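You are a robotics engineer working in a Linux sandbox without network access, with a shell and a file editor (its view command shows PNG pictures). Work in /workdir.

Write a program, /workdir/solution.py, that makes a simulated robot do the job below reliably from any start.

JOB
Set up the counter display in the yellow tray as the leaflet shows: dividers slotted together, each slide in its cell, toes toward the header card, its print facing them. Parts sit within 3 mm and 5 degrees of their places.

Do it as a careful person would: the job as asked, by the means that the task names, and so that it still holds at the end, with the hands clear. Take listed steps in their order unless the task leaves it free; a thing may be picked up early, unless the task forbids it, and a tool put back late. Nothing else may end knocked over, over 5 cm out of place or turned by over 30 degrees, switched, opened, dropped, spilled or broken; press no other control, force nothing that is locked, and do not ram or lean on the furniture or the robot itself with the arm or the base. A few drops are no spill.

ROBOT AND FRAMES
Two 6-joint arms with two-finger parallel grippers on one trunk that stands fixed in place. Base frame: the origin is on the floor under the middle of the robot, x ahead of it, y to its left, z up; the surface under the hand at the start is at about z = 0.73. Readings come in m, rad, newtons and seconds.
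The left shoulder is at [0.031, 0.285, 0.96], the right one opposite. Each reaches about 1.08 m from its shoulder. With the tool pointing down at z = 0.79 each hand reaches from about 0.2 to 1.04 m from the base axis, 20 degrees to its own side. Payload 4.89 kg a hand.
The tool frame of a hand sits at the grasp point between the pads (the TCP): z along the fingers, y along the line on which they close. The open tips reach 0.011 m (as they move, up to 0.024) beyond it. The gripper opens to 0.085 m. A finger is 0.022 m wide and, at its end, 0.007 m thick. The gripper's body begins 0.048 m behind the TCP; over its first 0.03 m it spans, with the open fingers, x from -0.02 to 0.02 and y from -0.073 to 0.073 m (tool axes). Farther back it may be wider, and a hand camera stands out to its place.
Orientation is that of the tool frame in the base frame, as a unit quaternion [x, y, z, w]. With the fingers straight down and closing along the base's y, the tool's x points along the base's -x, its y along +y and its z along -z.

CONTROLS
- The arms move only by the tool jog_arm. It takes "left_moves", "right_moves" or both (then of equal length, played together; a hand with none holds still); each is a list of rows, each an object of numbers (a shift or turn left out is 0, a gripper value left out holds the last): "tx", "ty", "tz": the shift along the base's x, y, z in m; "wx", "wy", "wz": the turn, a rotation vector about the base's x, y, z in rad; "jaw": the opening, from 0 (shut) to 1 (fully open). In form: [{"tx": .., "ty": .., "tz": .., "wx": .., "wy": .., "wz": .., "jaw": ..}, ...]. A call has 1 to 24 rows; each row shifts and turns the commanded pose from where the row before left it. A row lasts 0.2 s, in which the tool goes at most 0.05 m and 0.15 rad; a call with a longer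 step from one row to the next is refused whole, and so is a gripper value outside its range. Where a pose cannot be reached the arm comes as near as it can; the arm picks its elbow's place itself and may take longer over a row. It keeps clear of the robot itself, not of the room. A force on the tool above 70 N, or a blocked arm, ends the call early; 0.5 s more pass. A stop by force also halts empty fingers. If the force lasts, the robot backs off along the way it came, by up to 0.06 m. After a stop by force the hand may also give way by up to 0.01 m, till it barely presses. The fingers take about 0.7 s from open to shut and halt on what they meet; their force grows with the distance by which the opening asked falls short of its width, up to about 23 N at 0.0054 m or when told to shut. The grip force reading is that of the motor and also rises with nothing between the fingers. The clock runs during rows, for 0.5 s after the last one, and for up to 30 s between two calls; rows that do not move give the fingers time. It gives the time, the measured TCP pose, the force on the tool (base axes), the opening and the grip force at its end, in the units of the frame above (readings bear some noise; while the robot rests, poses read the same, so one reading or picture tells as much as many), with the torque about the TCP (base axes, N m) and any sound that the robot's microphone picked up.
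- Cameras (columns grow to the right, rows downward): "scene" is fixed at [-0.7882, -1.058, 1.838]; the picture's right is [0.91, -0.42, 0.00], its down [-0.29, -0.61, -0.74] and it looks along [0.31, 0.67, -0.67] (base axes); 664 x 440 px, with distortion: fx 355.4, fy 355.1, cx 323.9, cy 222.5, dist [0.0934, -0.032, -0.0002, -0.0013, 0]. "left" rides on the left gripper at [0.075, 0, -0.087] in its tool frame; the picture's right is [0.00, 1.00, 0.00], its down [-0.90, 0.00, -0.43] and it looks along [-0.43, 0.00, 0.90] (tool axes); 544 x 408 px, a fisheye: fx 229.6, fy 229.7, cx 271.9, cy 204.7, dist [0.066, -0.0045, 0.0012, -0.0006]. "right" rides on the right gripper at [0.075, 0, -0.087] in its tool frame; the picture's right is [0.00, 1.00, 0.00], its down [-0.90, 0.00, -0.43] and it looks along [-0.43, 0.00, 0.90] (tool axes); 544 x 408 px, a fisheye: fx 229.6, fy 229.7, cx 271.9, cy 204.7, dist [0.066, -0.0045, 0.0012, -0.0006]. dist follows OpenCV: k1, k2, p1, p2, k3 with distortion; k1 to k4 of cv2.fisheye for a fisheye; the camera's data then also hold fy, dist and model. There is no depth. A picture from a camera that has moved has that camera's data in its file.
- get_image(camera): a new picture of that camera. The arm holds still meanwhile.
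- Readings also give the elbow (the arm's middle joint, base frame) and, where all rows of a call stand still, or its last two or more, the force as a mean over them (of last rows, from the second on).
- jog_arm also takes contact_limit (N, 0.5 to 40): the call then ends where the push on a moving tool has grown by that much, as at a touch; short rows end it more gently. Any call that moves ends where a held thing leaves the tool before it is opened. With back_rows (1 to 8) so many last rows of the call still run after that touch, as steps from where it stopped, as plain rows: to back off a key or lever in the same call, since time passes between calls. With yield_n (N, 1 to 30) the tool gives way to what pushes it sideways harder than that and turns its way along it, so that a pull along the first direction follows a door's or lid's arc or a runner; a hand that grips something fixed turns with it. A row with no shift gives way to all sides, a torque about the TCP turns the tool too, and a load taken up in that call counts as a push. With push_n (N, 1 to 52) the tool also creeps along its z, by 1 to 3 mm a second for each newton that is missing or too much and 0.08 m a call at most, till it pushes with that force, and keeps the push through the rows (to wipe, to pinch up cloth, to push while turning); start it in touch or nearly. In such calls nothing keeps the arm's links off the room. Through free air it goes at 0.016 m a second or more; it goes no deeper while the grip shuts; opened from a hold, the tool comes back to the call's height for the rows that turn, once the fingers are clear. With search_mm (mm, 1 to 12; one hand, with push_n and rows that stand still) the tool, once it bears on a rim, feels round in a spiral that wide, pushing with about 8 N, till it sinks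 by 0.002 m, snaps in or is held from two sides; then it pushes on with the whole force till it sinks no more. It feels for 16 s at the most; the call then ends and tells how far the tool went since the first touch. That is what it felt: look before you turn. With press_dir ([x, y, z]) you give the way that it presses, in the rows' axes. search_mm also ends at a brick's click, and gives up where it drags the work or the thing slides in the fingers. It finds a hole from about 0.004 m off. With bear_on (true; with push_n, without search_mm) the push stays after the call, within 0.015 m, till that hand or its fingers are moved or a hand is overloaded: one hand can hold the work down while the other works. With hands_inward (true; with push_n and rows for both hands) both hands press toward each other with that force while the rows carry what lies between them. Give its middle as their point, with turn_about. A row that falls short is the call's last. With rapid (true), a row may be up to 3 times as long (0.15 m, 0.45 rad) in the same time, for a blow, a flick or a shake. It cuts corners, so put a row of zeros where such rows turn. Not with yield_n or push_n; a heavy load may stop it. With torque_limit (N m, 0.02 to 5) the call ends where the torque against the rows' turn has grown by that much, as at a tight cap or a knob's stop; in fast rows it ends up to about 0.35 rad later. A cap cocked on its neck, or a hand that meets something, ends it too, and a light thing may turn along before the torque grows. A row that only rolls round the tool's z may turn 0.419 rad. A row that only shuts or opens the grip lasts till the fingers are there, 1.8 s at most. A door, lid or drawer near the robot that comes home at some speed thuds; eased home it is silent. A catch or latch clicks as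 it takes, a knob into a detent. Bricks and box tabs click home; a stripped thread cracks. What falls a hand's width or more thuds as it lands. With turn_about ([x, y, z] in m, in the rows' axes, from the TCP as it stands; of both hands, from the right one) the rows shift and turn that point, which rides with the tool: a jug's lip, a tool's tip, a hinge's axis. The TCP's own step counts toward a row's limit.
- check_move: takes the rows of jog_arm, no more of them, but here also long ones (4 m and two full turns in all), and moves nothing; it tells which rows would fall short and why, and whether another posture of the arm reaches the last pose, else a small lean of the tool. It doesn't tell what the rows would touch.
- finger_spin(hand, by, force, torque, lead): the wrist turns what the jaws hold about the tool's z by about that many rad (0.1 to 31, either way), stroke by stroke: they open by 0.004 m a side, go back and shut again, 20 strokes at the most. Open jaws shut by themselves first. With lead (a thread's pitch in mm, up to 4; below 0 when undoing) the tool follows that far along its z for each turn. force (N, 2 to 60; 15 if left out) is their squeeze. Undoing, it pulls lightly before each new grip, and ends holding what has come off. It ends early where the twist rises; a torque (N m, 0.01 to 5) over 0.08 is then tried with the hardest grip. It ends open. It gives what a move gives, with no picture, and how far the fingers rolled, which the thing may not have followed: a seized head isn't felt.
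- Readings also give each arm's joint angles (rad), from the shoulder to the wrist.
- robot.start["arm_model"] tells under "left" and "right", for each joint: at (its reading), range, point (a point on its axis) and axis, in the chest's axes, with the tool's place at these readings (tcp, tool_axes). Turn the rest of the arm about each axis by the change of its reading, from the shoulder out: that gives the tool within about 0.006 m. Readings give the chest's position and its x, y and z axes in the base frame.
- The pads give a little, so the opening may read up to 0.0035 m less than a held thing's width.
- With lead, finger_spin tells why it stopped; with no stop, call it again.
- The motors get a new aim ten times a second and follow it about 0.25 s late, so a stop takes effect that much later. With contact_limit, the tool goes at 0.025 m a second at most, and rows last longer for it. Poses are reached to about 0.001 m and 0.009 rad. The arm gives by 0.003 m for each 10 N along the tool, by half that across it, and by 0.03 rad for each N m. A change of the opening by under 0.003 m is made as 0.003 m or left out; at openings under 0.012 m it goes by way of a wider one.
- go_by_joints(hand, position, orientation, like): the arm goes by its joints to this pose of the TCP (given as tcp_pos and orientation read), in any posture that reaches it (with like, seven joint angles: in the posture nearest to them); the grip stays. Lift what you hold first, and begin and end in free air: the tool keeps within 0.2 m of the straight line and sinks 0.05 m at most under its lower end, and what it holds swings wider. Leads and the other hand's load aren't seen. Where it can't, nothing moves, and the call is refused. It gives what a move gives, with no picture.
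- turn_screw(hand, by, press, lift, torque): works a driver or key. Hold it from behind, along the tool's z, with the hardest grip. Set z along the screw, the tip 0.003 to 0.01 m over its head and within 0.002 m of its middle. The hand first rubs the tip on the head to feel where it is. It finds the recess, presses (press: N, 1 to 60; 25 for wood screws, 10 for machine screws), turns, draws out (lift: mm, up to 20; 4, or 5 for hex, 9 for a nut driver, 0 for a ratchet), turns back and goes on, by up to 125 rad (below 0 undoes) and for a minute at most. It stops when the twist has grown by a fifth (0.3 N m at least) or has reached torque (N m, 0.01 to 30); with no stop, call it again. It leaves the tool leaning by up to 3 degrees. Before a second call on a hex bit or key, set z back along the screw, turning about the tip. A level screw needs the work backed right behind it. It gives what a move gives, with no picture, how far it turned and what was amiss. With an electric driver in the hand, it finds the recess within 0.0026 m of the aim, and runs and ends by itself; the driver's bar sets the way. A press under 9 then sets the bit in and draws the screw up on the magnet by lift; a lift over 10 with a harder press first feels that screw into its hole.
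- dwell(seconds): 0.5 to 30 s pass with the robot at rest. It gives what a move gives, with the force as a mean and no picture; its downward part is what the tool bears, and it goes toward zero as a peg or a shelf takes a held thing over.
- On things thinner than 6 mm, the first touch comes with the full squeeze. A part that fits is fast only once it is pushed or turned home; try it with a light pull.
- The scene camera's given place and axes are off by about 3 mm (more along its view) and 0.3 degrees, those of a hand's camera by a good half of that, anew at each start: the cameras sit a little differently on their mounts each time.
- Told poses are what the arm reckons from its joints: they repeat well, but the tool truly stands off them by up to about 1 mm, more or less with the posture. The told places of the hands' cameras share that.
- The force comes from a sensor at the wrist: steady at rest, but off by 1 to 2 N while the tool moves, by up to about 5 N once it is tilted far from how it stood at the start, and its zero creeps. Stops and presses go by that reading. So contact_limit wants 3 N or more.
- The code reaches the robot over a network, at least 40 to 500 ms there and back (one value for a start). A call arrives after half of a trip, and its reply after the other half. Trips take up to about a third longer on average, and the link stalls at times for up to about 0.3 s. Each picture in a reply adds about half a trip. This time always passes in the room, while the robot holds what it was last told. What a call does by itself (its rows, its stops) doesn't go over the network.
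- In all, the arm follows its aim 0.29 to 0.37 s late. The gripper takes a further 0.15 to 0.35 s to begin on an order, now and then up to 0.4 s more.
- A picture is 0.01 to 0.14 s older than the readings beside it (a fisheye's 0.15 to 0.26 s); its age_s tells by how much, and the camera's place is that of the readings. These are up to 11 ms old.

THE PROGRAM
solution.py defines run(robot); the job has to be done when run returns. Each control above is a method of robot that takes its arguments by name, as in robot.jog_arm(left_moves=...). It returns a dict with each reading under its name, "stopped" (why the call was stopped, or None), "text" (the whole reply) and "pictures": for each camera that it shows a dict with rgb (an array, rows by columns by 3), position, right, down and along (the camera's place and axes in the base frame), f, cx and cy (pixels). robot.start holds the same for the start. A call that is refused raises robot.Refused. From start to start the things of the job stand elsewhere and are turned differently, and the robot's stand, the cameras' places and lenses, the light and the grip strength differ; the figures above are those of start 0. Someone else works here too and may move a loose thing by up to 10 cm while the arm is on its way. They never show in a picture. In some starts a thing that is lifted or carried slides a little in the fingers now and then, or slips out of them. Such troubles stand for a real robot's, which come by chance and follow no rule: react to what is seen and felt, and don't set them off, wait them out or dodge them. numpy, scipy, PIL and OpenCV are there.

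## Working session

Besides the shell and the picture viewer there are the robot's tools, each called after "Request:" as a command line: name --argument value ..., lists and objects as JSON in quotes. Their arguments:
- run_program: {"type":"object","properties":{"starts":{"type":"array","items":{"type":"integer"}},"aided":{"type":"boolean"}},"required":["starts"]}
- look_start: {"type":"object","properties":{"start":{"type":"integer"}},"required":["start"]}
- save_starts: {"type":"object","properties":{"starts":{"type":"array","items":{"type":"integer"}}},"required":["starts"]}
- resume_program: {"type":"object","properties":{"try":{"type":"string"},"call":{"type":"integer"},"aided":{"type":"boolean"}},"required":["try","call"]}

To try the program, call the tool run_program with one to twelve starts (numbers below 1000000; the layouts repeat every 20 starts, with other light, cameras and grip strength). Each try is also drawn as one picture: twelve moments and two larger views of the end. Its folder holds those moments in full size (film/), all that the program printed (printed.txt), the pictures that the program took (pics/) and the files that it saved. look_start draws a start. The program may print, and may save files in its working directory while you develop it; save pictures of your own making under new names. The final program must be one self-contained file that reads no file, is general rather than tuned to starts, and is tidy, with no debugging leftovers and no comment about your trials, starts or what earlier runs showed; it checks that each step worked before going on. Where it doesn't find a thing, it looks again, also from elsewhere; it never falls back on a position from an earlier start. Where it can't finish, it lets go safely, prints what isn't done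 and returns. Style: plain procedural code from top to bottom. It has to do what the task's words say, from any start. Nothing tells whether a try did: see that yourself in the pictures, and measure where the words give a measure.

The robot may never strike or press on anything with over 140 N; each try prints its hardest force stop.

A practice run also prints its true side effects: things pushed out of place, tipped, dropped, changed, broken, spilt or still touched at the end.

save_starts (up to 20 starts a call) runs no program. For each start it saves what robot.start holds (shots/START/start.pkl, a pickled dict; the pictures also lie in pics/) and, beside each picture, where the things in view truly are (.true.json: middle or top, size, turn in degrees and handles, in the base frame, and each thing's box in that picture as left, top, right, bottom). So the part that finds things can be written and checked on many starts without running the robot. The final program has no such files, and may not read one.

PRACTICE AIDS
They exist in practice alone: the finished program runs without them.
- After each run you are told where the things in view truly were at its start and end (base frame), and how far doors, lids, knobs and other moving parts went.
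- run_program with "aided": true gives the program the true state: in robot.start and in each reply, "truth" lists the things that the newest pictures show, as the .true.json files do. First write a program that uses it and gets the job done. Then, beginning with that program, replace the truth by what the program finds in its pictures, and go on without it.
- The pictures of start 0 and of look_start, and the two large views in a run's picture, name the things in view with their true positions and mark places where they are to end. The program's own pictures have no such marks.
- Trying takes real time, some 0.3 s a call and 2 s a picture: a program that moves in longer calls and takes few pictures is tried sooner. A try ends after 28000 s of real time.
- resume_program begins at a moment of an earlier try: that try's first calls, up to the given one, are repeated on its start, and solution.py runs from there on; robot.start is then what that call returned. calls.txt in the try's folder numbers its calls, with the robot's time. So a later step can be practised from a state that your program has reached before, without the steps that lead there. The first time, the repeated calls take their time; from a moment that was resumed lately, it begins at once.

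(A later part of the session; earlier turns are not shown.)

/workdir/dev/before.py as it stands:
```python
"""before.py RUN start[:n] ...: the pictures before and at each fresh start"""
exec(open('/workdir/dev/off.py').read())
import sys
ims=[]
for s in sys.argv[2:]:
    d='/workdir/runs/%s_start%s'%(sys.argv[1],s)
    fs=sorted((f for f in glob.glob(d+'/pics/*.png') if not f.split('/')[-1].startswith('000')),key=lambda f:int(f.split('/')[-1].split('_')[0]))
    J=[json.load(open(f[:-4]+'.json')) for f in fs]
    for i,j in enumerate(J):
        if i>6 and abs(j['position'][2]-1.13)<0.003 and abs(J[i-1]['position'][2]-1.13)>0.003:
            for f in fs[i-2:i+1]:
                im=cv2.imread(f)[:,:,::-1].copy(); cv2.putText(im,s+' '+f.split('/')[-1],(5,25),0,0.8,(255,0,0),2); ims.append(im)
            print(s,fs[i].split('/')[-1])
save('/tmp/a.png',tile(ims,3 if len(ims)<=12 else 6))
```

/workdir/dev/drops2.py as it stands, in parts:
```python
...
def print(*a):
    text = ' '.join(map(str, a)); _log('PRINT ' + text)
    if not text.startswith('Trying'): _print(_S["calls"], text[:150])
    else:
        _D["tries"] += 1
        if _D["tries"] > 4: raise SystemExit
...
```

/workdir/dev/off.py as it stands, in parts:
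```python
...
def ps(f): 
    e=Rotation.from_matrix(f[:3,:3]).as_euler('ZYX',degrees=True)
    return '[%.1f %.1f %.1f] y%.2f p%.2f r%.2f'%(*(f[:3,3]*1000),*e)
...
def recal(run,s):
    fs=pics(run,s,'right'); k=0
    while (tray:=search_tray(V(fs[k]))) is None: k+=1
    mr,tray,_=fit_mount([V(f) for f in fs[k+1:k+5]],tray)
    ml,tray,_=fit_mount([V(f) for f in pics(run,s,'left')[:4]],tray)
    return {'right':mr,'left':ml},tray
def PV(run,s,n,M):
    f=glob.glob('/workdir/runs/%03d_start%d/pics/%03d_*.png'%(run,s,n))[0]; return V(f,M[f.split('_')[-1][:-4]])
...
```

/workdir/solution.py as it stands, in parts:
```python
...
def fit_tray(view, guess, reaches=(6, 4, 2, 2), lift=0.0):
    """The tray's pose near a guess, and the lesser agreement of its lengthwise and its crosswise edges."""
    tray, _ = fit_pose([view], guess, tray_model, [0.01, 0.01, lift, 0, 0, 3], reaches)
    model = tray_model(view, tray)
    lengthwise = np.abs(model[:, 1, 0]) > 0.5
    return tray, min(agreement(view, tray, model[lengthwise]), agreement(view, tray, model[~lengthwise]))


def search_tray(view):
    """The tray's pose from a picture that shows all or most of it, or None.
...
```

View /tmp/ends049.png

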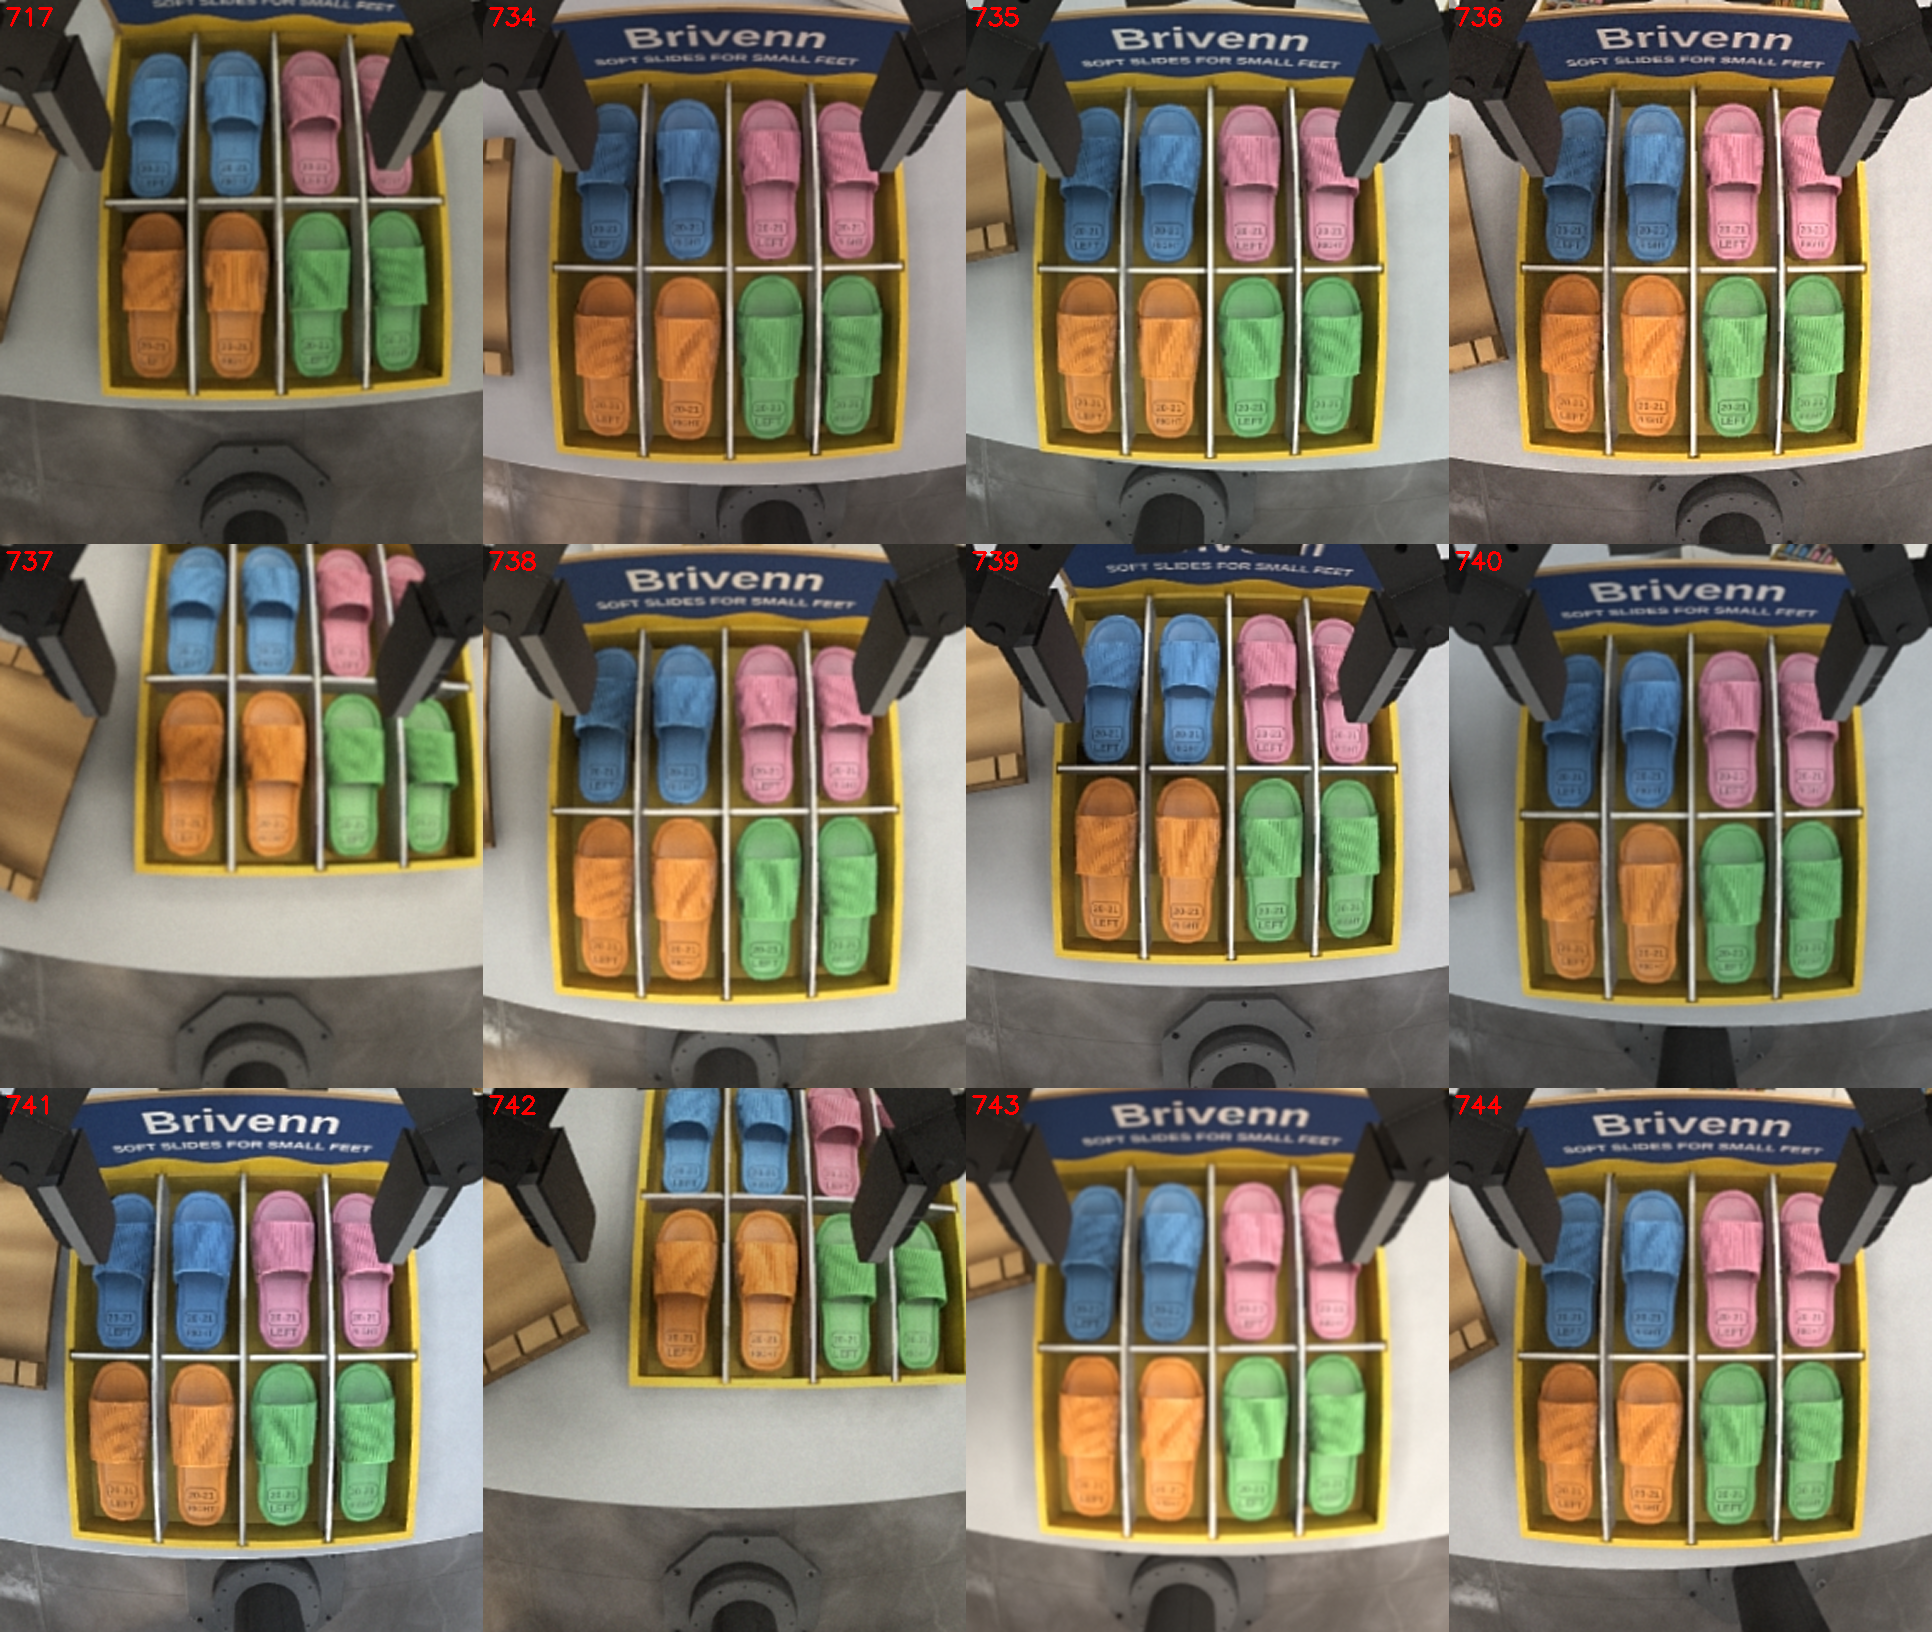

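```bash
cd /workdir && python3 dev/before.py 049 717 735 736 740 742 && cp /tmp/a.png /tmp/b049.png; head -c 2500 runs/049_start717/calls.txt; echo ...; head -c 2500 runs/049_start742/calls.txt; grep -n "def slide_tray\|def bring\|def put_tray\|def return_tray\|def .*tray" solution.py
```

```text
717 045_left.png
735 330_left.png
736 135_left.png
740 280_left.png
742 040_left.png
742 093_left.png
742 220_left.png
1 3.6 s jog_arm
2 8.2 s jog_arm
3 8.7 s get_image
4 12.7 s jog_arm
5 13.2 s get_image
6 18.9 s jog_arm
7 19.4 s get_image
8 24.9 s jog_arm
9 25.4 s get_image
10 30.8 s jog_arm
11 31.3 s get_image
12 37.0 s jog_arm
13 42.0 s jog_arm
14 42.5 s get_image
15 48.2 s jog_arm
16 48.7 s get_image
17 54.4 s jog_arm
18 54.9 s get_image
19 60.4 s jog_arm
20 60.9 s get_image
21 66.7 s jog_arm
22 67.2 s get_image
23 74.3 s jog_arm
24 77.9 s jog_arm
25 80.1 s jog_arm
26 81.9 s jog_arm
27 84.3 s jog_arm
28 90.3 s jog_arm
29 95.7 s jog_arm
30 96.2 s get_image
31 101.7 s jog_arm
32 106.7 s jog_arm
33 107.1 s get_image
34 114.5 s jog_arm
35 118.0 s jog_arm
36 120.4 s jog_arm
37 122.8 s jog_arm
38 125.0 s jog_arm
39 127.2 s jog_arm
40 132.8 s jog_arm
41 133.3 s get_image
42 139.0 s jog_arm
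43 139.5 s get_image
44 147.7 s jog_arm
45 148.2 s get_image
46 151.1 s jog_arm
47 151.6 s get_image
48 153.9 s jog_arm
49 157.1 s jog_arm
50 159.5 s jog_arm
51 162.7 s jog_arm
52 166.7 s jog_arm
53 170.3 s jog_arm
54 172.7 s jog_arm
55 174.9 s jog_arm
56 175.4 s get_image
57 180.3 s jog_arm
58 180.7 s get_image
59 182.9 s jog_arm
60 185.1 s jog_arm
61 186.9 s jog_arm
62 190.5 s jog_arm
63 193.9 s jog_arm
64 196.9 s jog_arm
65 199.1 s jog_arm
66 201.3 s jog_arm
67 201.8 s get_image
68 206.8 s jog_arm
69 212.8 s jog_arm
70 216.0 s jog_arm
71 216.5 s get_image
72 224.1 s jog_arm
73 224.6 s get_image
74 227.5 s jog_arm
75 228.0 s get_image
76 230.3 s jog_arm
77 233.5 s jog_arm
78 235.7 s jog_arm
79 239.0 s jog_arm
80 242.4 s jog_arm
81 244.6 s jog_arm
82 247.4 s jog_arm
83 249.6 s jog_arm
84 250.1 s get_image
85 255.8 s jog_arm
86 256.3 s get_image
87 258.4 s jog_arm
88 260.6 s jog_arm
89 262.4 s jog_arm
90 264.2 s jog_arm
91 266.0 s jog_arm
92 269.8 s jog_arm
93 272.6 s jog_arm
94 275.4 s jog_arm
95 277.6 s jog_arm
96 279.8 s jog_arm
97 280.2 s get_image
98 286.0 s jog_arm
99 291.6 s jog_arm
100 292.1 s get_image
101 300.0 s jog_arm
102 300.5 s get_image
103 303.4 s jog_arm
104 303.9 s get_image
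105 306.0 s jog_arm
106 309.2 s jog_arm
107 311.4 s jog_arm
108 314.6 s jog_arm
109 318.4 s jog_arm
110 320.6 s jog_arm
111 323.0 s jog_arm
112 325.2 s jog_arm
113 325.7 s get_image
114 331.4 s jog_arm
115 331.9 s get_image
116 334.1 s jog_arm
117 336.3 s jog_arm
118 338.1 s jog_arm
119 339.9 s jog_arm
120 341.7 s jog_arm
121 345.5 s jog_arm
122 348.4 s jog_arm
123 351.2 s jog_arm
124 353.4 s jog_arm
125 355.5 s jog_arm
126 356.0 s get_image
127 361.8 s jog_arm
128 367.4 s jog_arm
129 367.9 s get_ima...
1 3.5 s jog_arm
2 7.5 s jog_arm
3 7.6 s get_image
4 11.0 s jog_arm
5 11.0 s get_image
6 15.8 s jog_arm
7 15.9 s get_image
8 20.7 s jog_arm
9 20.8 s get_image
10 25.8 s jog_arm
11 25.9 s get_image
12 31.1 s jog_arm
13 35.8 s jog_arm
14 35.9 s get_image
15 40.7 s jog_arm
16 40.8 s get_image
17 45.6 s jog_arm
18 45.7 s get_image
19 50.5 s jog_arm
20 50.6 s get_image
21 55.9 s jog_arm
22 56.0 s get_image
23 62.5 s jog_arm
24 65.6 s jog_arm
25 67.3 s jog_arm
26 68.7 s jog_arm
27 70.4 s jog_arm
28 75.7 s jog_arm
29 80.6 s jog_arm
30 80.7 s get_image
31 85.6 s jog_arm
32 90.1 s jog_arm
33 90.1 s get_image
34 96.6 s jog_arm
35 99.7 s jog_arm
36 101.6 s jog_arm
37 107.2 s jog_arm
38 108.5 s jog_arm
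39 110.2 s jog_arm
40 111.9 s jog_arm
41 117.0 s jog_arm
42 117.1 s get_image
43 122.1 s jog_arm
44 122.2 s get_image
45 128.5 s jog_arm
46 128.5 s get_image
47 130.8 s jog_arm
48 130.8 s get_image
49 132.3 s jog_arm
50 135.0 s jog_arm
51 136.7 s jog_arm
52 139.4 s jog_arm
53 143.0 s jog_arm
54 147.3 s jog_arm
55 149.2 s jog_arm
56 151.0 s jog_arm
57 151.1 s get_image
58 155.3 s jog_arm
59 155.4 s get_image
60 156.8 s jog_arm
61 158.6 s jog_arm
62 161.7 s jog_arm
63 164.4 s jog_arm
64 166.9 s jog_arm
65 168.4 s jog_arm
66 170.2 s jog_arm
67 170.2 s get_image
68 174.5 s jog_arm
69 179.4 s jog_arm
70 184.5 s jog_arm
71 184.7 s get_image
72 189.0 s jog_arm
73 193.3 s jog_arm
74 193.4 s get_image
75 195.8 s jog_arm
76 195.9 s get_image
77 198.2 s jog_arm
78 198.3 s get_image
79 200.7 s jog_arm
80 200.8 s get_image
81 203.0 s jog_arm
82 203.1 s get_image
83 212.3 s jog_arm
84 216.5 s jog_arm
85 216.6 s get_image
86 220.8 s jog_arm
87 225.8 s jog_arm
88 225.8 s get_image
89 232.5 s jog_arm
90 232.5 s get_image
91 234.7 s jog_arm
92 234.8 s get_image
93 236.4 s jog_arm
94 239.2 s jog_arm
95 241.1 s jog_arm
96 244.0 s jog_arm
97 247.1 s jog_arm
98 249.0 s jog_arm
99 251.3 s jog_arm
100 253.1 s jog_arm
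101 253.2 s get_image
102 258.2 s jog_arm
103 258.3 s get_image
104 259.8 s jog_arm
105 261.5 s jog_arm
106 262.8 s jog_arm
107 264.2 s jog_arm
108 267.5 s jog_arm
109 269.8 s jog_arm
110 272.1 s jog_arm
111 273.9 s jog_arm
112 275.6 s jog_arm
113 275.7 s get_image
114 280.7 s jog_arm
115 285.9 s jog_arm
116 285.9 s get_image
117 291.8 s jog_arm
118 292.0 s get_image
119 294.2 s jog_arm
120 294.3 s get_image
121 295.8 s jog_arm
122 298.5 s jog_arm
123 300.4 s jog_arm
124 303.2 s jog_arm
125 306.5 s jog_arm
126 308.4 s jog_arm
127 310.4 s jog_arm
128 312.1 s jog_arm
129 312.2 s get_274:def tray_model(view, frame):
292:def fit_tray(view, guess, reaches=(6, 4, 2, 2), lift=0.0):
300:def search_tray(view):
318:def fit_mount(views, tray):
544:    def strayed(card):
630:def search_stray(views, colour, near, others):
833:def find_tray(w, hand):
846:def see_tray(w, view):
853:def look_at_tray(w):
873:def shift_tray(w, distance):
894:def all_in_reach(tray):
900:def draw_tray_near(w):
914:def keep_tray_near(w):
920:def put_tray_back(w):
1012:def carry_over_tray(w):
1396:def see_tray_below(w, above):
1572:def find_stray(w, colour):
1583:def take_stray(w, slide):
```

View /tmp/b049.png

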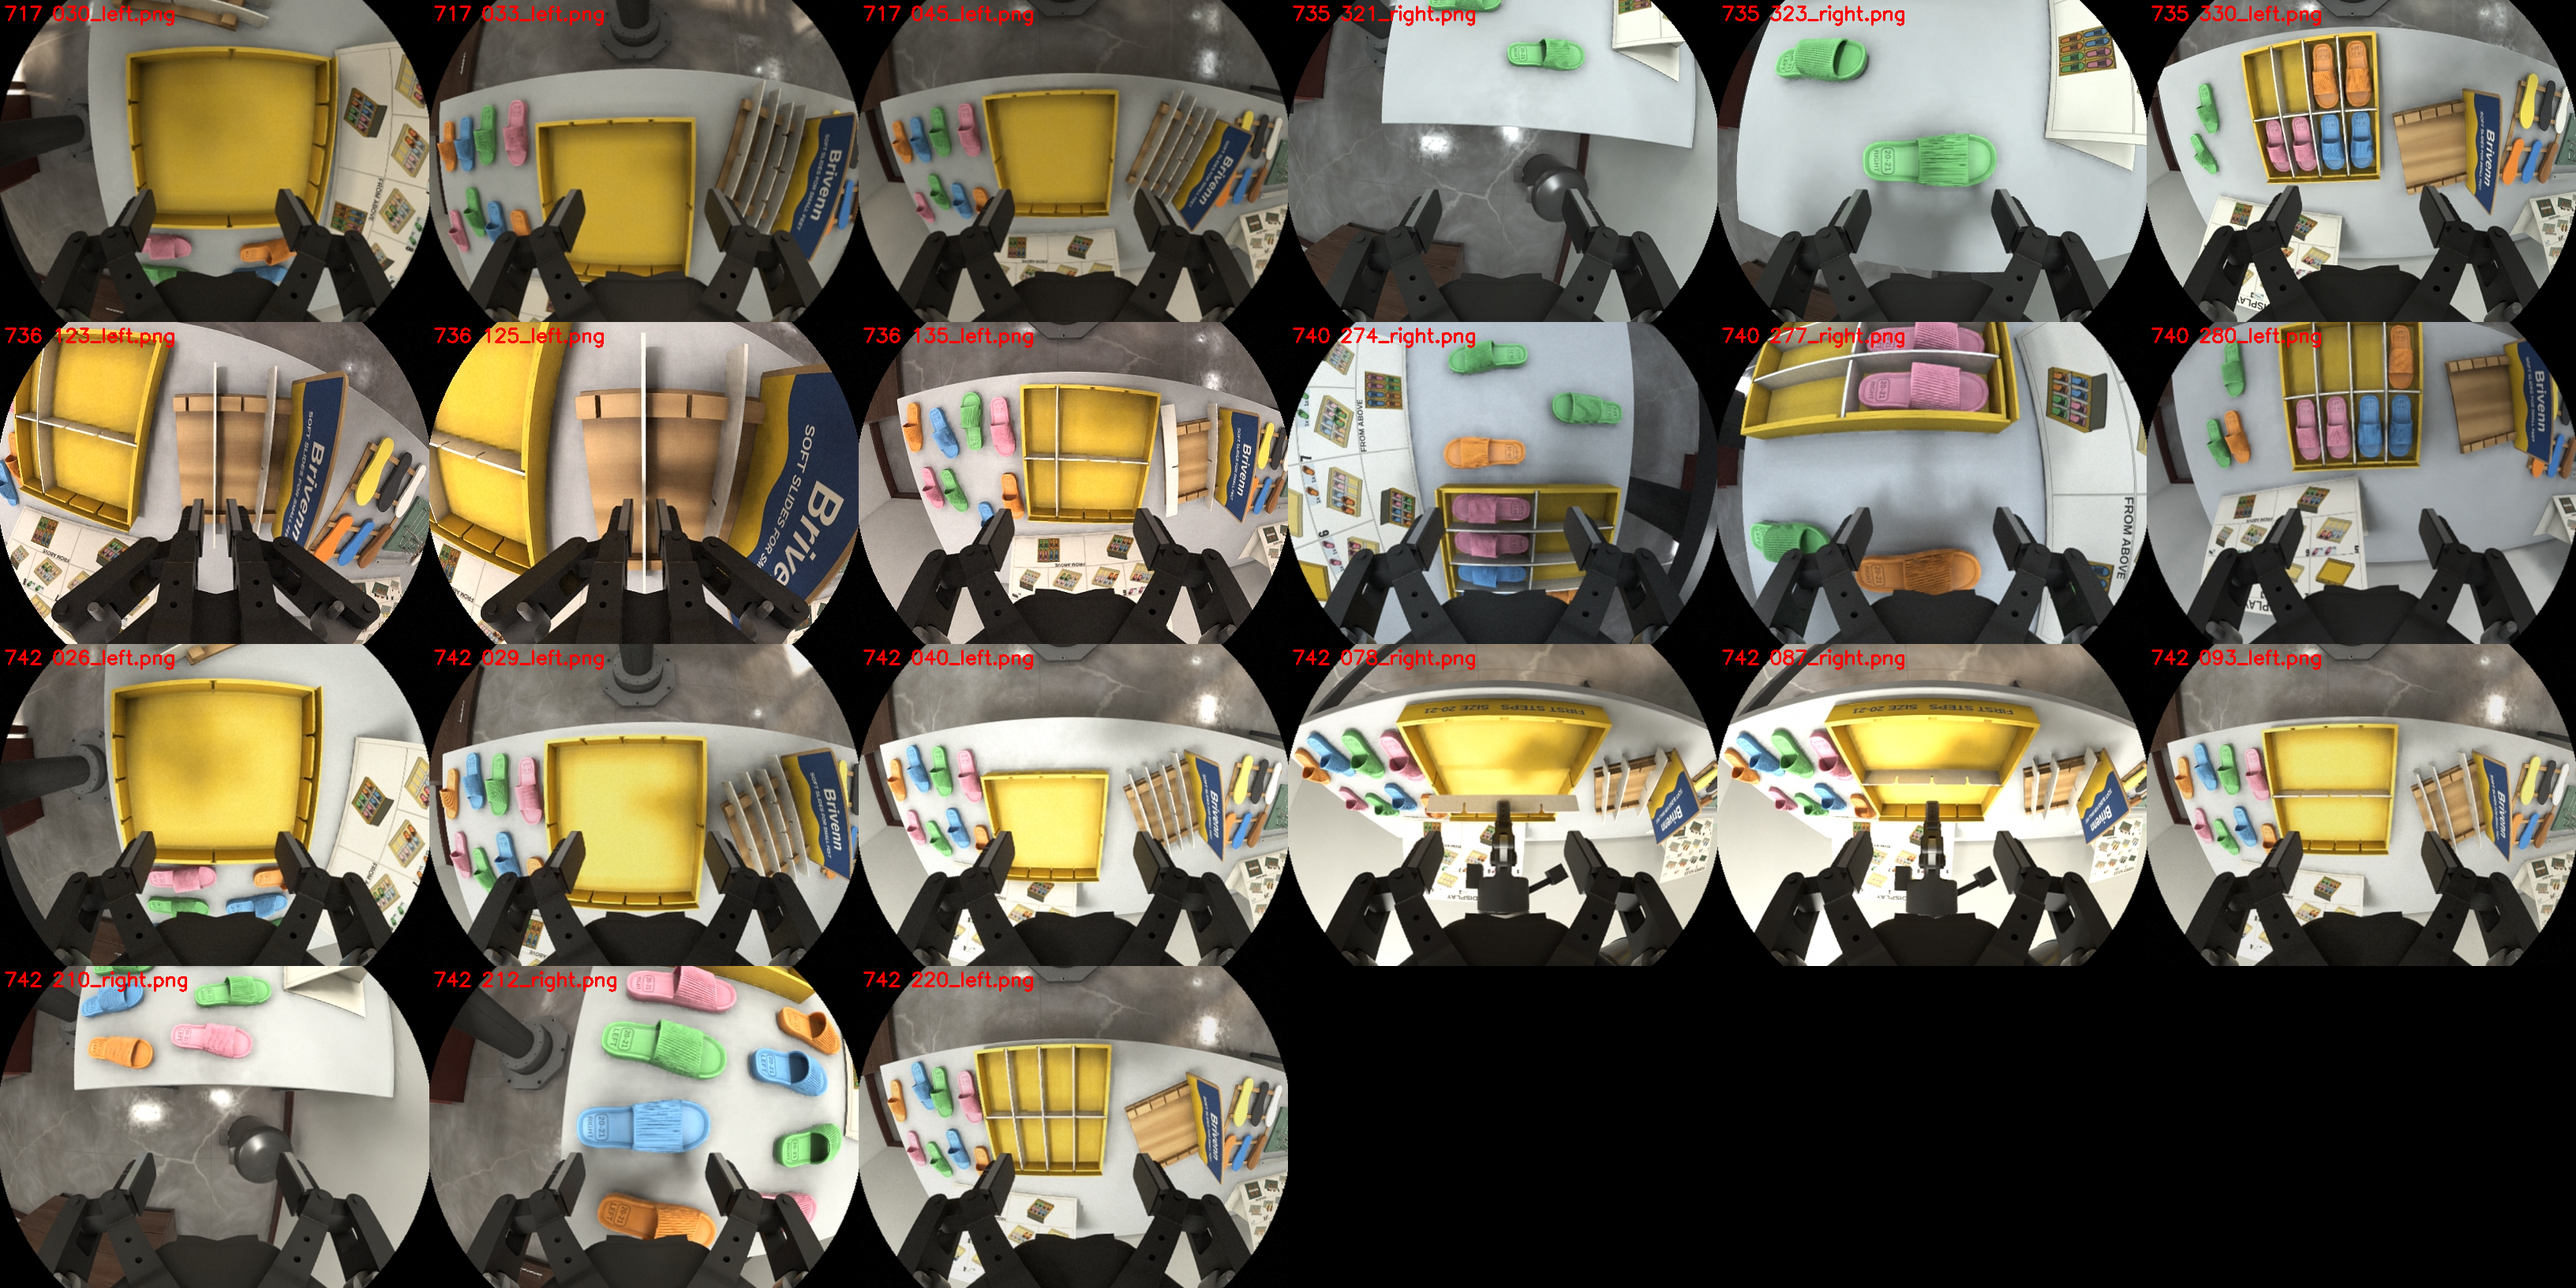

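```bash
cd /workdir && sed -n 833,935p solution.py; ls runs/049_start742/pics | grep png | head -24 | tr '\n' ' '; echo; ls runs/049_start717/pics | grep png | head -24 | tr '\n' ' '; echo; sed -n 20,45p runs/049_start742/calls.txt | tr '\n' ';'; echo; cat dev/off.py | head -60; ls runs/049_start742/film
```

```text
def find_tray(w, hand):
    """Looks for the tray where it was, even if a fallen card hides one of its walls, and then all over the table."""
    for x, y in ((0.6, 0.05), (0.7, 0.12), (0.55, -0.05)):
        view = look_from(w, hand, camera_at((x, y, TABLE + 0.4)))
        tray, share = (None, 0) if w.tray is None else fit_tray(view, w.tray, (14, 8, 4, 2))
        if share < 0.42:
            tray = search_tray(view)
        if tray is not None:
            w.tray = tray
            return
    raise Trouble("the tray was not found")


def see_tray(w, view):
    tray, share = fit_tray(view, w.tray)
    if share < 0.33:
        raise Trouble("the tray is not where it was")
    w.tray = tray


def look_at_tray(w):
    park(w, OTHER[free_hand(w)])
    see_tray(w, look_from(w, free_hand(w), camera_over(w.tray, (0, 0, 0.33), 0, -20)))


def calibrate(w, hand):
    """Finds how this hand's camera sits on its mount."""
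    park(w, OTHER[hand])
    if w.tray is None:
        find_tray(w, hand)
    places = (((-0.03, 0, 0.30), 0, -10), ((0, -0.03, 0.29), 90, -10),
              ((-0.22, 0, 0.22), 0, 25), ((0, 0.03, 0.29), -90, -10))
    views = [look_from(w, hand, camera_over(w.tray, *place)) for place in places]
    mount, tray, share = fit_mount(views, w.tray)
    if share < 0.65:
        w.tray = None
        raise Trouble("the pictures of the tray do not agree")
    w.mount[hand], w.tray = mount, tray


def shift_tray(w, distance):
    """Slides the tray toward the robot by its near wall, or away by its left one, beside a slide's heel.
    Held so, it does not judder."""
    hold = tool((0.03 * np.sign(w.tray[0, 0]), TRAY_Y - 0.0035, RIM + 0.008))
    if distance < 0:
        hold = tool((0.0045 - TRAY_X, -CELL_Y / 2, RIM + 0.008), 90)
    look_at_tray(w)
    hand, front = free_hand(w), facing(w.tray)
    travel(w, hand, front @ shifted(hold, 0.04 * Z), pace=0.03, opening=0.024)
    if feel(w, hand, front @ hold) > 0.004:
        raise Trouble("the fingers met something beside the tray's wall")
    grasp(w, hand, 0, (0.002, 0.015))
    short = feel(w, hand, shifted(w.at[hand], distance * front[:3, 0]), 12)
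    moved = distance - np.sign(distance) * short
    w.tray, w.offset = shifted(w.tray, moved * front[:3, 0]), w.offset + moved
    let_go(w, hand, 0.022)
    look_at_tray(w)
    if short > 0.01:
        raise Trouble("the tray did not slide all the way")


def all_in_reach(tray):
    header = tray @ HEADER_PLACE
    cells = [tray @ cell_of(colour, foot) for colour in HUES for foot in SIDE]
    return header_grip([header]) is not None and slide_grip(cells) is not None


def draw_tray_near(w):
    """Draws the tray toward the robot if an arm would not reach all its places."""
    for _ in range(3):
        toward = -facing(w.tray)[:3, 0]
        pulls = [pull for pull in np.arange(0, 0.22, 0.003)
                 if all_in_reach(shifted(w.tray, (pull - 0.006) * toward))]
        if not pulls:
            break
        if pulls[0] == 0:
            return
        shift_tray(w, -pulls[0] - 0.006)
    raise Trouble("the tray is out of reach")


def keep_tray_near(w):
    if not all_in_reach(w.tray):
        draw_tray_near(w)
        park(w, free_hand(w))


def put_tray_back(w):
    if w.offset < -0.035:
        shift_tray(w, -w.offset)


# ---------------------------------------------------------------- taking the cards

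def find_stand(w):
    park(w, "right")
    for x, y, yaw in ((0.03, 0.2, 90), (-0.1, 0.3, 0), (0.1, 0.25, 90), (0.05, 0.35, 90), (-0.1, 0.42, 0)):
        view = look_from(w, "left", camera_over(w.tray, (x, y, 0.33), yaw, -5))
        stand = search_stand(view, w.slots)
        if stand is not None:
            w.stand = stand
            return view
    raise Trouble("the card stand was not found")
000_left.png 000_right.png 000_scene.png 004_right.png 006_right.png 009_right.png 011_right.png 014_right.png 018_left.png 021_left.png 023_left.png 026_left.png 029_left.png 040_left.png 045_left.png 057_left.png 059_left.png 062_left.png 064_left.png 075_left.png 078_right.png 087_right.png 093_left.png 096_left.png 
000_left.png 000_right.png 000_scene.png 004_right.png 006_right.png 010_right.png 013_right.png 016_right.png 021_left.png 024_left.png 027_left.png 030_left.png 033_left.png 045_left.png 049_left.png 061_left.png 063_left.png 066_left.png 068_left.png 079_left.png 082_right.png 093_right.png 098_left.png 101_left.png 
20 50.6 s get_image;21 55.9 s jog_arm;22 56.0 s get_image;23 62.5 s jog_arm;24 65.6 s jog_arm;25 67.3 s jog_arm;26 68.7 s jog_arm;27 70.4 s jog_arm;28 75.7 s jog_arm;29 80.6 s jog_arm;30 80.7 s get_image;31 85.6 s jog_arm;32 90.1 s jog_arm;33 90.1 s get_image;34 96.6 s jog_arm;35 99.7 s jog_arm;36 101.6 s jog_arm;37 107.2 s jog_arm;38 108.5 s jog_arm;39 110.2 s jog_arm;40 111.9 s jog_arm;41 117.0 s jog_arm;42 117.1 s get_image;43 122.1 s jog_arm;44 122.2 s get_image;45 128.5 s jog_arm;
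import sys,glob,json,pickle,os,numpy as np,cv2
exec(''.join(open(f).read() for f in sorted(glob.glob('/workdir/src/*.py'))))
def lp(f):
    if f.endswith('.pkl'): return list(pickle.load(open(f,'rb'))['pictures'].values())[0]
    d=json.load(open(f[:-4]+'.json')); d['rgb']=cv2.imread(f)[:,:,::-1].copy(); return d
def V(f,m=np.zeros(6)): return make_view(lp(f),np.array(m))
def shot(s,h): return make_view(pickle.load(open(f'/workdir/shots/{s}/start.pkl','rb'))['pictures'][h],np.zeros(6))
def truth(s):
    T={}
    for c in ('scene','left','right'):
        for t in json.load(open(f'/workdir/shots/{s%20}/pics/000_{c}.true.json'))['things']:
            T[(t['name'],tuple(t['centre']))]=t
    return list(T.values())
def u8(rgb): return np.ascontiguousarray(np.clip(rgb*225,0,255).astype(np.uint8))
def save(f,im): cv2.imwrite(f,np.ascontiguousarray((im if im.dtype==np.uint8 else u8(im))[:,:,::-1]))
def ps(f): 
    e=Rotation.from_matrix(f[:3,:3]).as_euler('ZYX',degrees=True)
    return '[%.1f %.1f %.1f] y%.2f p%.2f r%.2f'%(*(f[:3,3]*1000),*e)
def overlay(view,items,sc=3,reach=2):
    im=cv2.resize(u8(view['rgb']),None,fx=sc,fy=sc,interpolation=cv2.INTER_CUBIC)
    for frame,model in items:
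        if callable(model): model=model(view,frame)
        q,n,c,s=find_edges(view,frame,model,reach); p=project(view,placed(frame,model[:,0]))
        ok=(np.abs(np.sum((p-q)*n,1))<1)&(c>0.025)
        for a,o,ss in zip(p,ok,s):
            if np.abs(a).max()<2000: cv2.circle(im,tuple(int(round(((x+0.5)*sc-0.5)*16)) for x in a),18,(0,160,0) if o else (255,0,0) if ss else (0,0,255),-1,cv2.LINE_AA,4)
    return im
def tile(ims,cols):
    H=max(i.shape[0] for i in ims); W=max(i.shape[1] for i in ims)
    ims=[np.pad(i if i.dtype==np.uint8 else u8(i),((0,H-i.shape[0]),(0,W-i.shape[1]),(0,0))) for i in ims]
    while len(ims)%cols: ims.append(np.zeros_like(ims[0]))
    return np.vstack([np.hstack(ims[i:i+cols]) for i in range(0,len(ims),cols)])
np.set_printoptions(precision=4,suppress=True,linewidth=170)
def RV(run,call,first=0):
    """view of a run by the hooks' call number; first = calls replayed before a resume"""
    d=glob.glob('/workdir/runs/%03d_*'%run if isinstance(run,int) else '/workdir/runs/%03d_start%d'%run)[0]; m=pickle.load(open(d+'/v%03d.pkl'%call,'rb'))
    fs=sorted((f for f in glob.glob(d+'/pics/*.png') if not f.split('/')[-1].startswith('000')),key=lambda f:int(f.split('/')[-1].split('_')[0])); vs=sorted(glob.glob(d+'/v*.pkl'),key=lambda f:int(f.split('/')[-1][1:-4]))
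    fs=fs[len(fs)-len(vs):]
    v=V(fs[vs.index(d+'/v%03d.pkl'%call)],m['mount']); v['tray']=m['tray']; v['at']=m.get('at'); v['w']=m.get('w'); v['truth']=m.get('truth'); return v
def zoom(v,P,half=(90,60),sc=4):
    q=project(v,P).astype(int); im=np.pad(u8(v['rgb']),((200,200),(200,200),(0,0)))
    return cv2.resize(im[q[1]+200-half[1]:q[1]+200+half[1],q[0]+200-half[0]:q[0]+200+half[0]],None,fx=sc,fy=sc,interpolation=cv2.INTER_CUBIC)
def pics(run,s,hand='*'):
    return sorted((f for f in glob.glob('/workdir/runs/%03d_start%d/pics/*_%s.png'%(run,s,hand)) if not f.split('/')[-1].startswith('000')),key=lambda f:int(f.split('/')[-1].split('_')[0]))
def recal(run,s):
    fs=pics(run,s,'right'); k=0
    while (tray:=search_tray(V(fs[k]))) is None: k+=1
    mr,tray,_=fit_mount([V(f) for f in fs[k+1:k+5]],tray)
    ml,tray,_=fit_mount([V(f) for f in pics(run,s,'left')[:4]],tray)
    return {'right':mr,'left':ml},tray
def PV(run,s,n,M):
    f=glob.glob('/workdir/runs/%03d_start%d/pics/%03d_*.png'%(run,s,n))[0]; return V(f,M[f.split('_')[-1][:-4]])
def shares(view,tray):
    model=tray_model(view,tray); L=np.abs(model[:,1,0])>0.5
    return round(agreement(view,tray,model[L]),2),round(agreement(view,tray,model[~L]),2)
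00_0s.png
01_31s.png
02_76s.png
03_107s.png
04_164s.png
05_212s.png
06_303s.png
07_379s.png
08_530s.png
09_660s.png
10_860s.png
11_911s.png
```

```bash
cd /workdir && cat > /tmp/t.py <<'EOF'
exec(open('/workdir/dev/off.py').read())
for s,ns in ((742,(29,40,45,57)),(717,(33,45,49))):
    M,tray=recal(49,s); print(s,'calibration',ps(tray))
    for n in ns:
        v=PV(49,s,n,M); t=search_tray(v)
        if t is None: t=fit_tray(v,tray,(14,8,4,2))[0]
        print('  picture',n,ps(t)); tray=t
EOF
timeout 200 python3 /tmp/t.py; grep -n "#" solution.py | grep -v "# ------" | head -40; grep -nE "open\(|import |truth|pickle|start [0-9]|print\(" solution.py; sed -n 1765,1817p solution.py
```

```text
742 calibration [773.9 -12.2 730.0] y-0.97 p0.00 r0.00
  picture 29 [774.3 -12.0 730.0] y-0.99 p0.00 r0.00
  picture 40 [853.4 -15.4 730.0] y0.23 p0.00 r0.00
  picture 45 [853.4 -14.9 730.0] y0.26 p0.00 r0.00
  picture 57 [753.1 -16.2 730.0] y0.33 p0.00 r0.00
717 calibration [840.3 6.1 730.0] y0.58 p0.00 r0.00
  picture 33 [840.2 6.3 730.0] y0.66 p0.00 r0.00
  picture 45 [773.5 1.1 730.0] y0.52 p0.00 r0.00
  picture 49 [773.8 1.3 730.0] y0.55 p0.00 r0.00
11:# Lengths are in m and angles in degrees. A pose is a 4 x 4 matrix in the base frame.
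14:CAMERA = np.array([0.075, 0.0, -0.087])     # a hand's camera in its tool frame
19:SPARE = 0.010                               # stretch that an arm keeps in hand
21:# Tray frame: on the table under the tray's middle, x toward the header slot.
26:CELL_X, CELL_Y = 0.146, 0.067               # pitch of the cells
28:# Card frames: in the middle of the lower edge, x along the card. The header's print faces -y.
33:NOTCHES = {"cross": (-CELL_Y, 0, CELL_Y), "long": (0,), "header": ()}      # x of the slots cut into each card
35:CARD_CARRY = 0.088                          # a card carried this high clears the tray even if it sinks in the fingers
37:# Stand frame: on the table under the stand's middle, x along its cards, y toward the header.
39:STAND_END = ((STAND_X, STAND_RAIL), (0.110, STAND_BASE), (0.110, 0.0))     # x and z of its end's corners
42:# Slide frame: under the middle of the sole, x toward the toes.
43:STRAP, STRAP_LONG = 0.013, 0.0476           # x of the strap's middle, and its length
46:CARRY = 0.062                               # height of a carried slide above its place
47:# For each colour: its hues; its hues and least saturation where a picture is overexposed;
48:# and the mix of red, green and blue that sets it off from grey and yellow.
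52:# The pen strokes (mm; right, down, right, down ...) of the word on a slide's heel.
61:# Mixes of red, green and blue that are strong on one side of an edge.
63:OFF_WHITE = (0.25, 0.25, -1)                # yellow, brown or dark
79:HEADER_PLACE = pose((SLOT_X, 0, FLOOR), -90)        # in the tray's frame
80:PASSING = pose((0.55, 0.05, TABLE + 0.28), 45)      # a card passes between the hands along this frame's x
186:# A model is an array of edge points; each has its place, the edge's direction, the direction
187:# toward its brighter side, and the mix of red, green and blue in which that side is brighter
188:# (with the mix ANY, every change of colour counts).
673:# The work's state w holds the robot, its newest readings and what has been found.
1796:        at={}, width={}, load={}, holds=dict.fromkeys(SIDE, False),     # the newest readings
1797:        mount={hand: np.zeros(6) for hand in SIDE},                     # errors of the cameras' mounts
1798:        tray=None, offset=0.0,                                          # the tray, and how far it has been slid
1799:        stand=None, slots=list(STAND_SLOTS),                            # the stand, and its slots with a divider
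1800:        card=None, slide=None,                                          # the thing in work
1801:        hand="right", grip=np.eye(4), spot=None,                        # how it is held, and where it was last
1802:        missed=[], cards=[], done=[])                                   # failed grips; the cards and slides set
2:from itertools import product
3:from types import SimpleNamespace
5:import cv2
6:import numpy as np
7:from scipy.ndimage import label
8:from scipy.optimize import least_squares
9:from scipy.spatial.transform import Rotation
395:def shows_print(view, header):
429:    starts = [start for start in starts if shows_print(view, start @ in_stand(HEADER_SLOT))][-40:]
1778:            print(f"Trying again: {trouble}.")
1790:            print(f"The {hand} hand is not clear: {trouble}.")
1815:            print(f"Stopped: {trouble}. Not done: {', '.join(name for name, *_ in steps[number:])}.")
    find_tray(w, free_hand(w))
    park(w, free_hand(w))


def persist(w, step, *arguments):
    for tries_left in reversed(range(TRIES)):
        try:
            if tries_left < TRIES - 1:
                start_afresh(w)
            return step(w, *arguments)
        except (Trouble, w.robot.Refused) as trouble:
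            if not tries_left:
                raise
            print(f"Trying again: {trouble}.")


def clear_hands(w):
    """Leaves anything that is still held on the tray, and draws the hands back."""
    for hand in sorted(("right", "left"), key=w.holds.get):
        try:
            if w.holds[hand]:
                travel(w, hand, shifted(w.at[hand], w.tray[:3, 3] + 0.22 * Z - w.at[hand][:3, 3]))
                set_down(w, hand)
            park(w, hand)
        except (Trouble, w.robot.Refused) as trouble:
            print(f"The {hand} hand is not clear: {trouble}.")


def run(robot):
    w = SimpleNamespace(
        robot=robot,
        at={}, width={}, load={}, holds=dict.fromkeys(SIDE, False),     # the newest readings
        mount={hand: np.zeros(6) for hand in SIDE},                     # errors of the cameras' mounts
        tray=None, offset=0.0,                                          # the tray, and how far it has been slid
        stand=None, slots=list(STAND_SLOTS),                            # the stand, and its slots with a divider
        card=None, slide=None,                                          # the thing in work
        hand="right", grip=np.eye(4), spot=None,                        # how it is held, and where it was last
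        missed=[], cards=[], done=[])                                   # failed grips; the cards and slides set
    note(w, robot.start)
    steps = [(f"calibrating the {hand} camera", calibrate, hand) for hand in ("right", "left")]
    steps += [("bringing the tray within reach", draw_tray_near),
              ("the cross divider", set_card, "cross", pose((CROSS_X, 0, FLOOR), 90))]
    steps += [("a long divider", set_card, "long", pose((CROSS_X, y, FLOOR))) for y in (-CELL_Y, 0, CELL_Y)]
    steps += [(f"the {colour} slides", set_pair, colour) for colour in HUES]
    steps += [("checking the slides", check_slides), ("the header card", set_card, "header", HEADER_PLACE),
              ("putting the tray back", put_tray_back), ("the last check", check_display)]
    for number, (_, *step) in enumerate(steps):
        try:
            persist(w, *step)
        except (Trouble, robot.Refused) as trouble:
            print(f"Stopped: {trouble}. Not done: {', '.join(name for name, *_ in steps[number:])}.")
            break
    clear_hands(w)
```

```bash
cd /workdir && cmp solution.py runs/049_start744/solution.py && echo "solution.py is the file that was tried"
```

```text
solution.py is the file that was tried
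```

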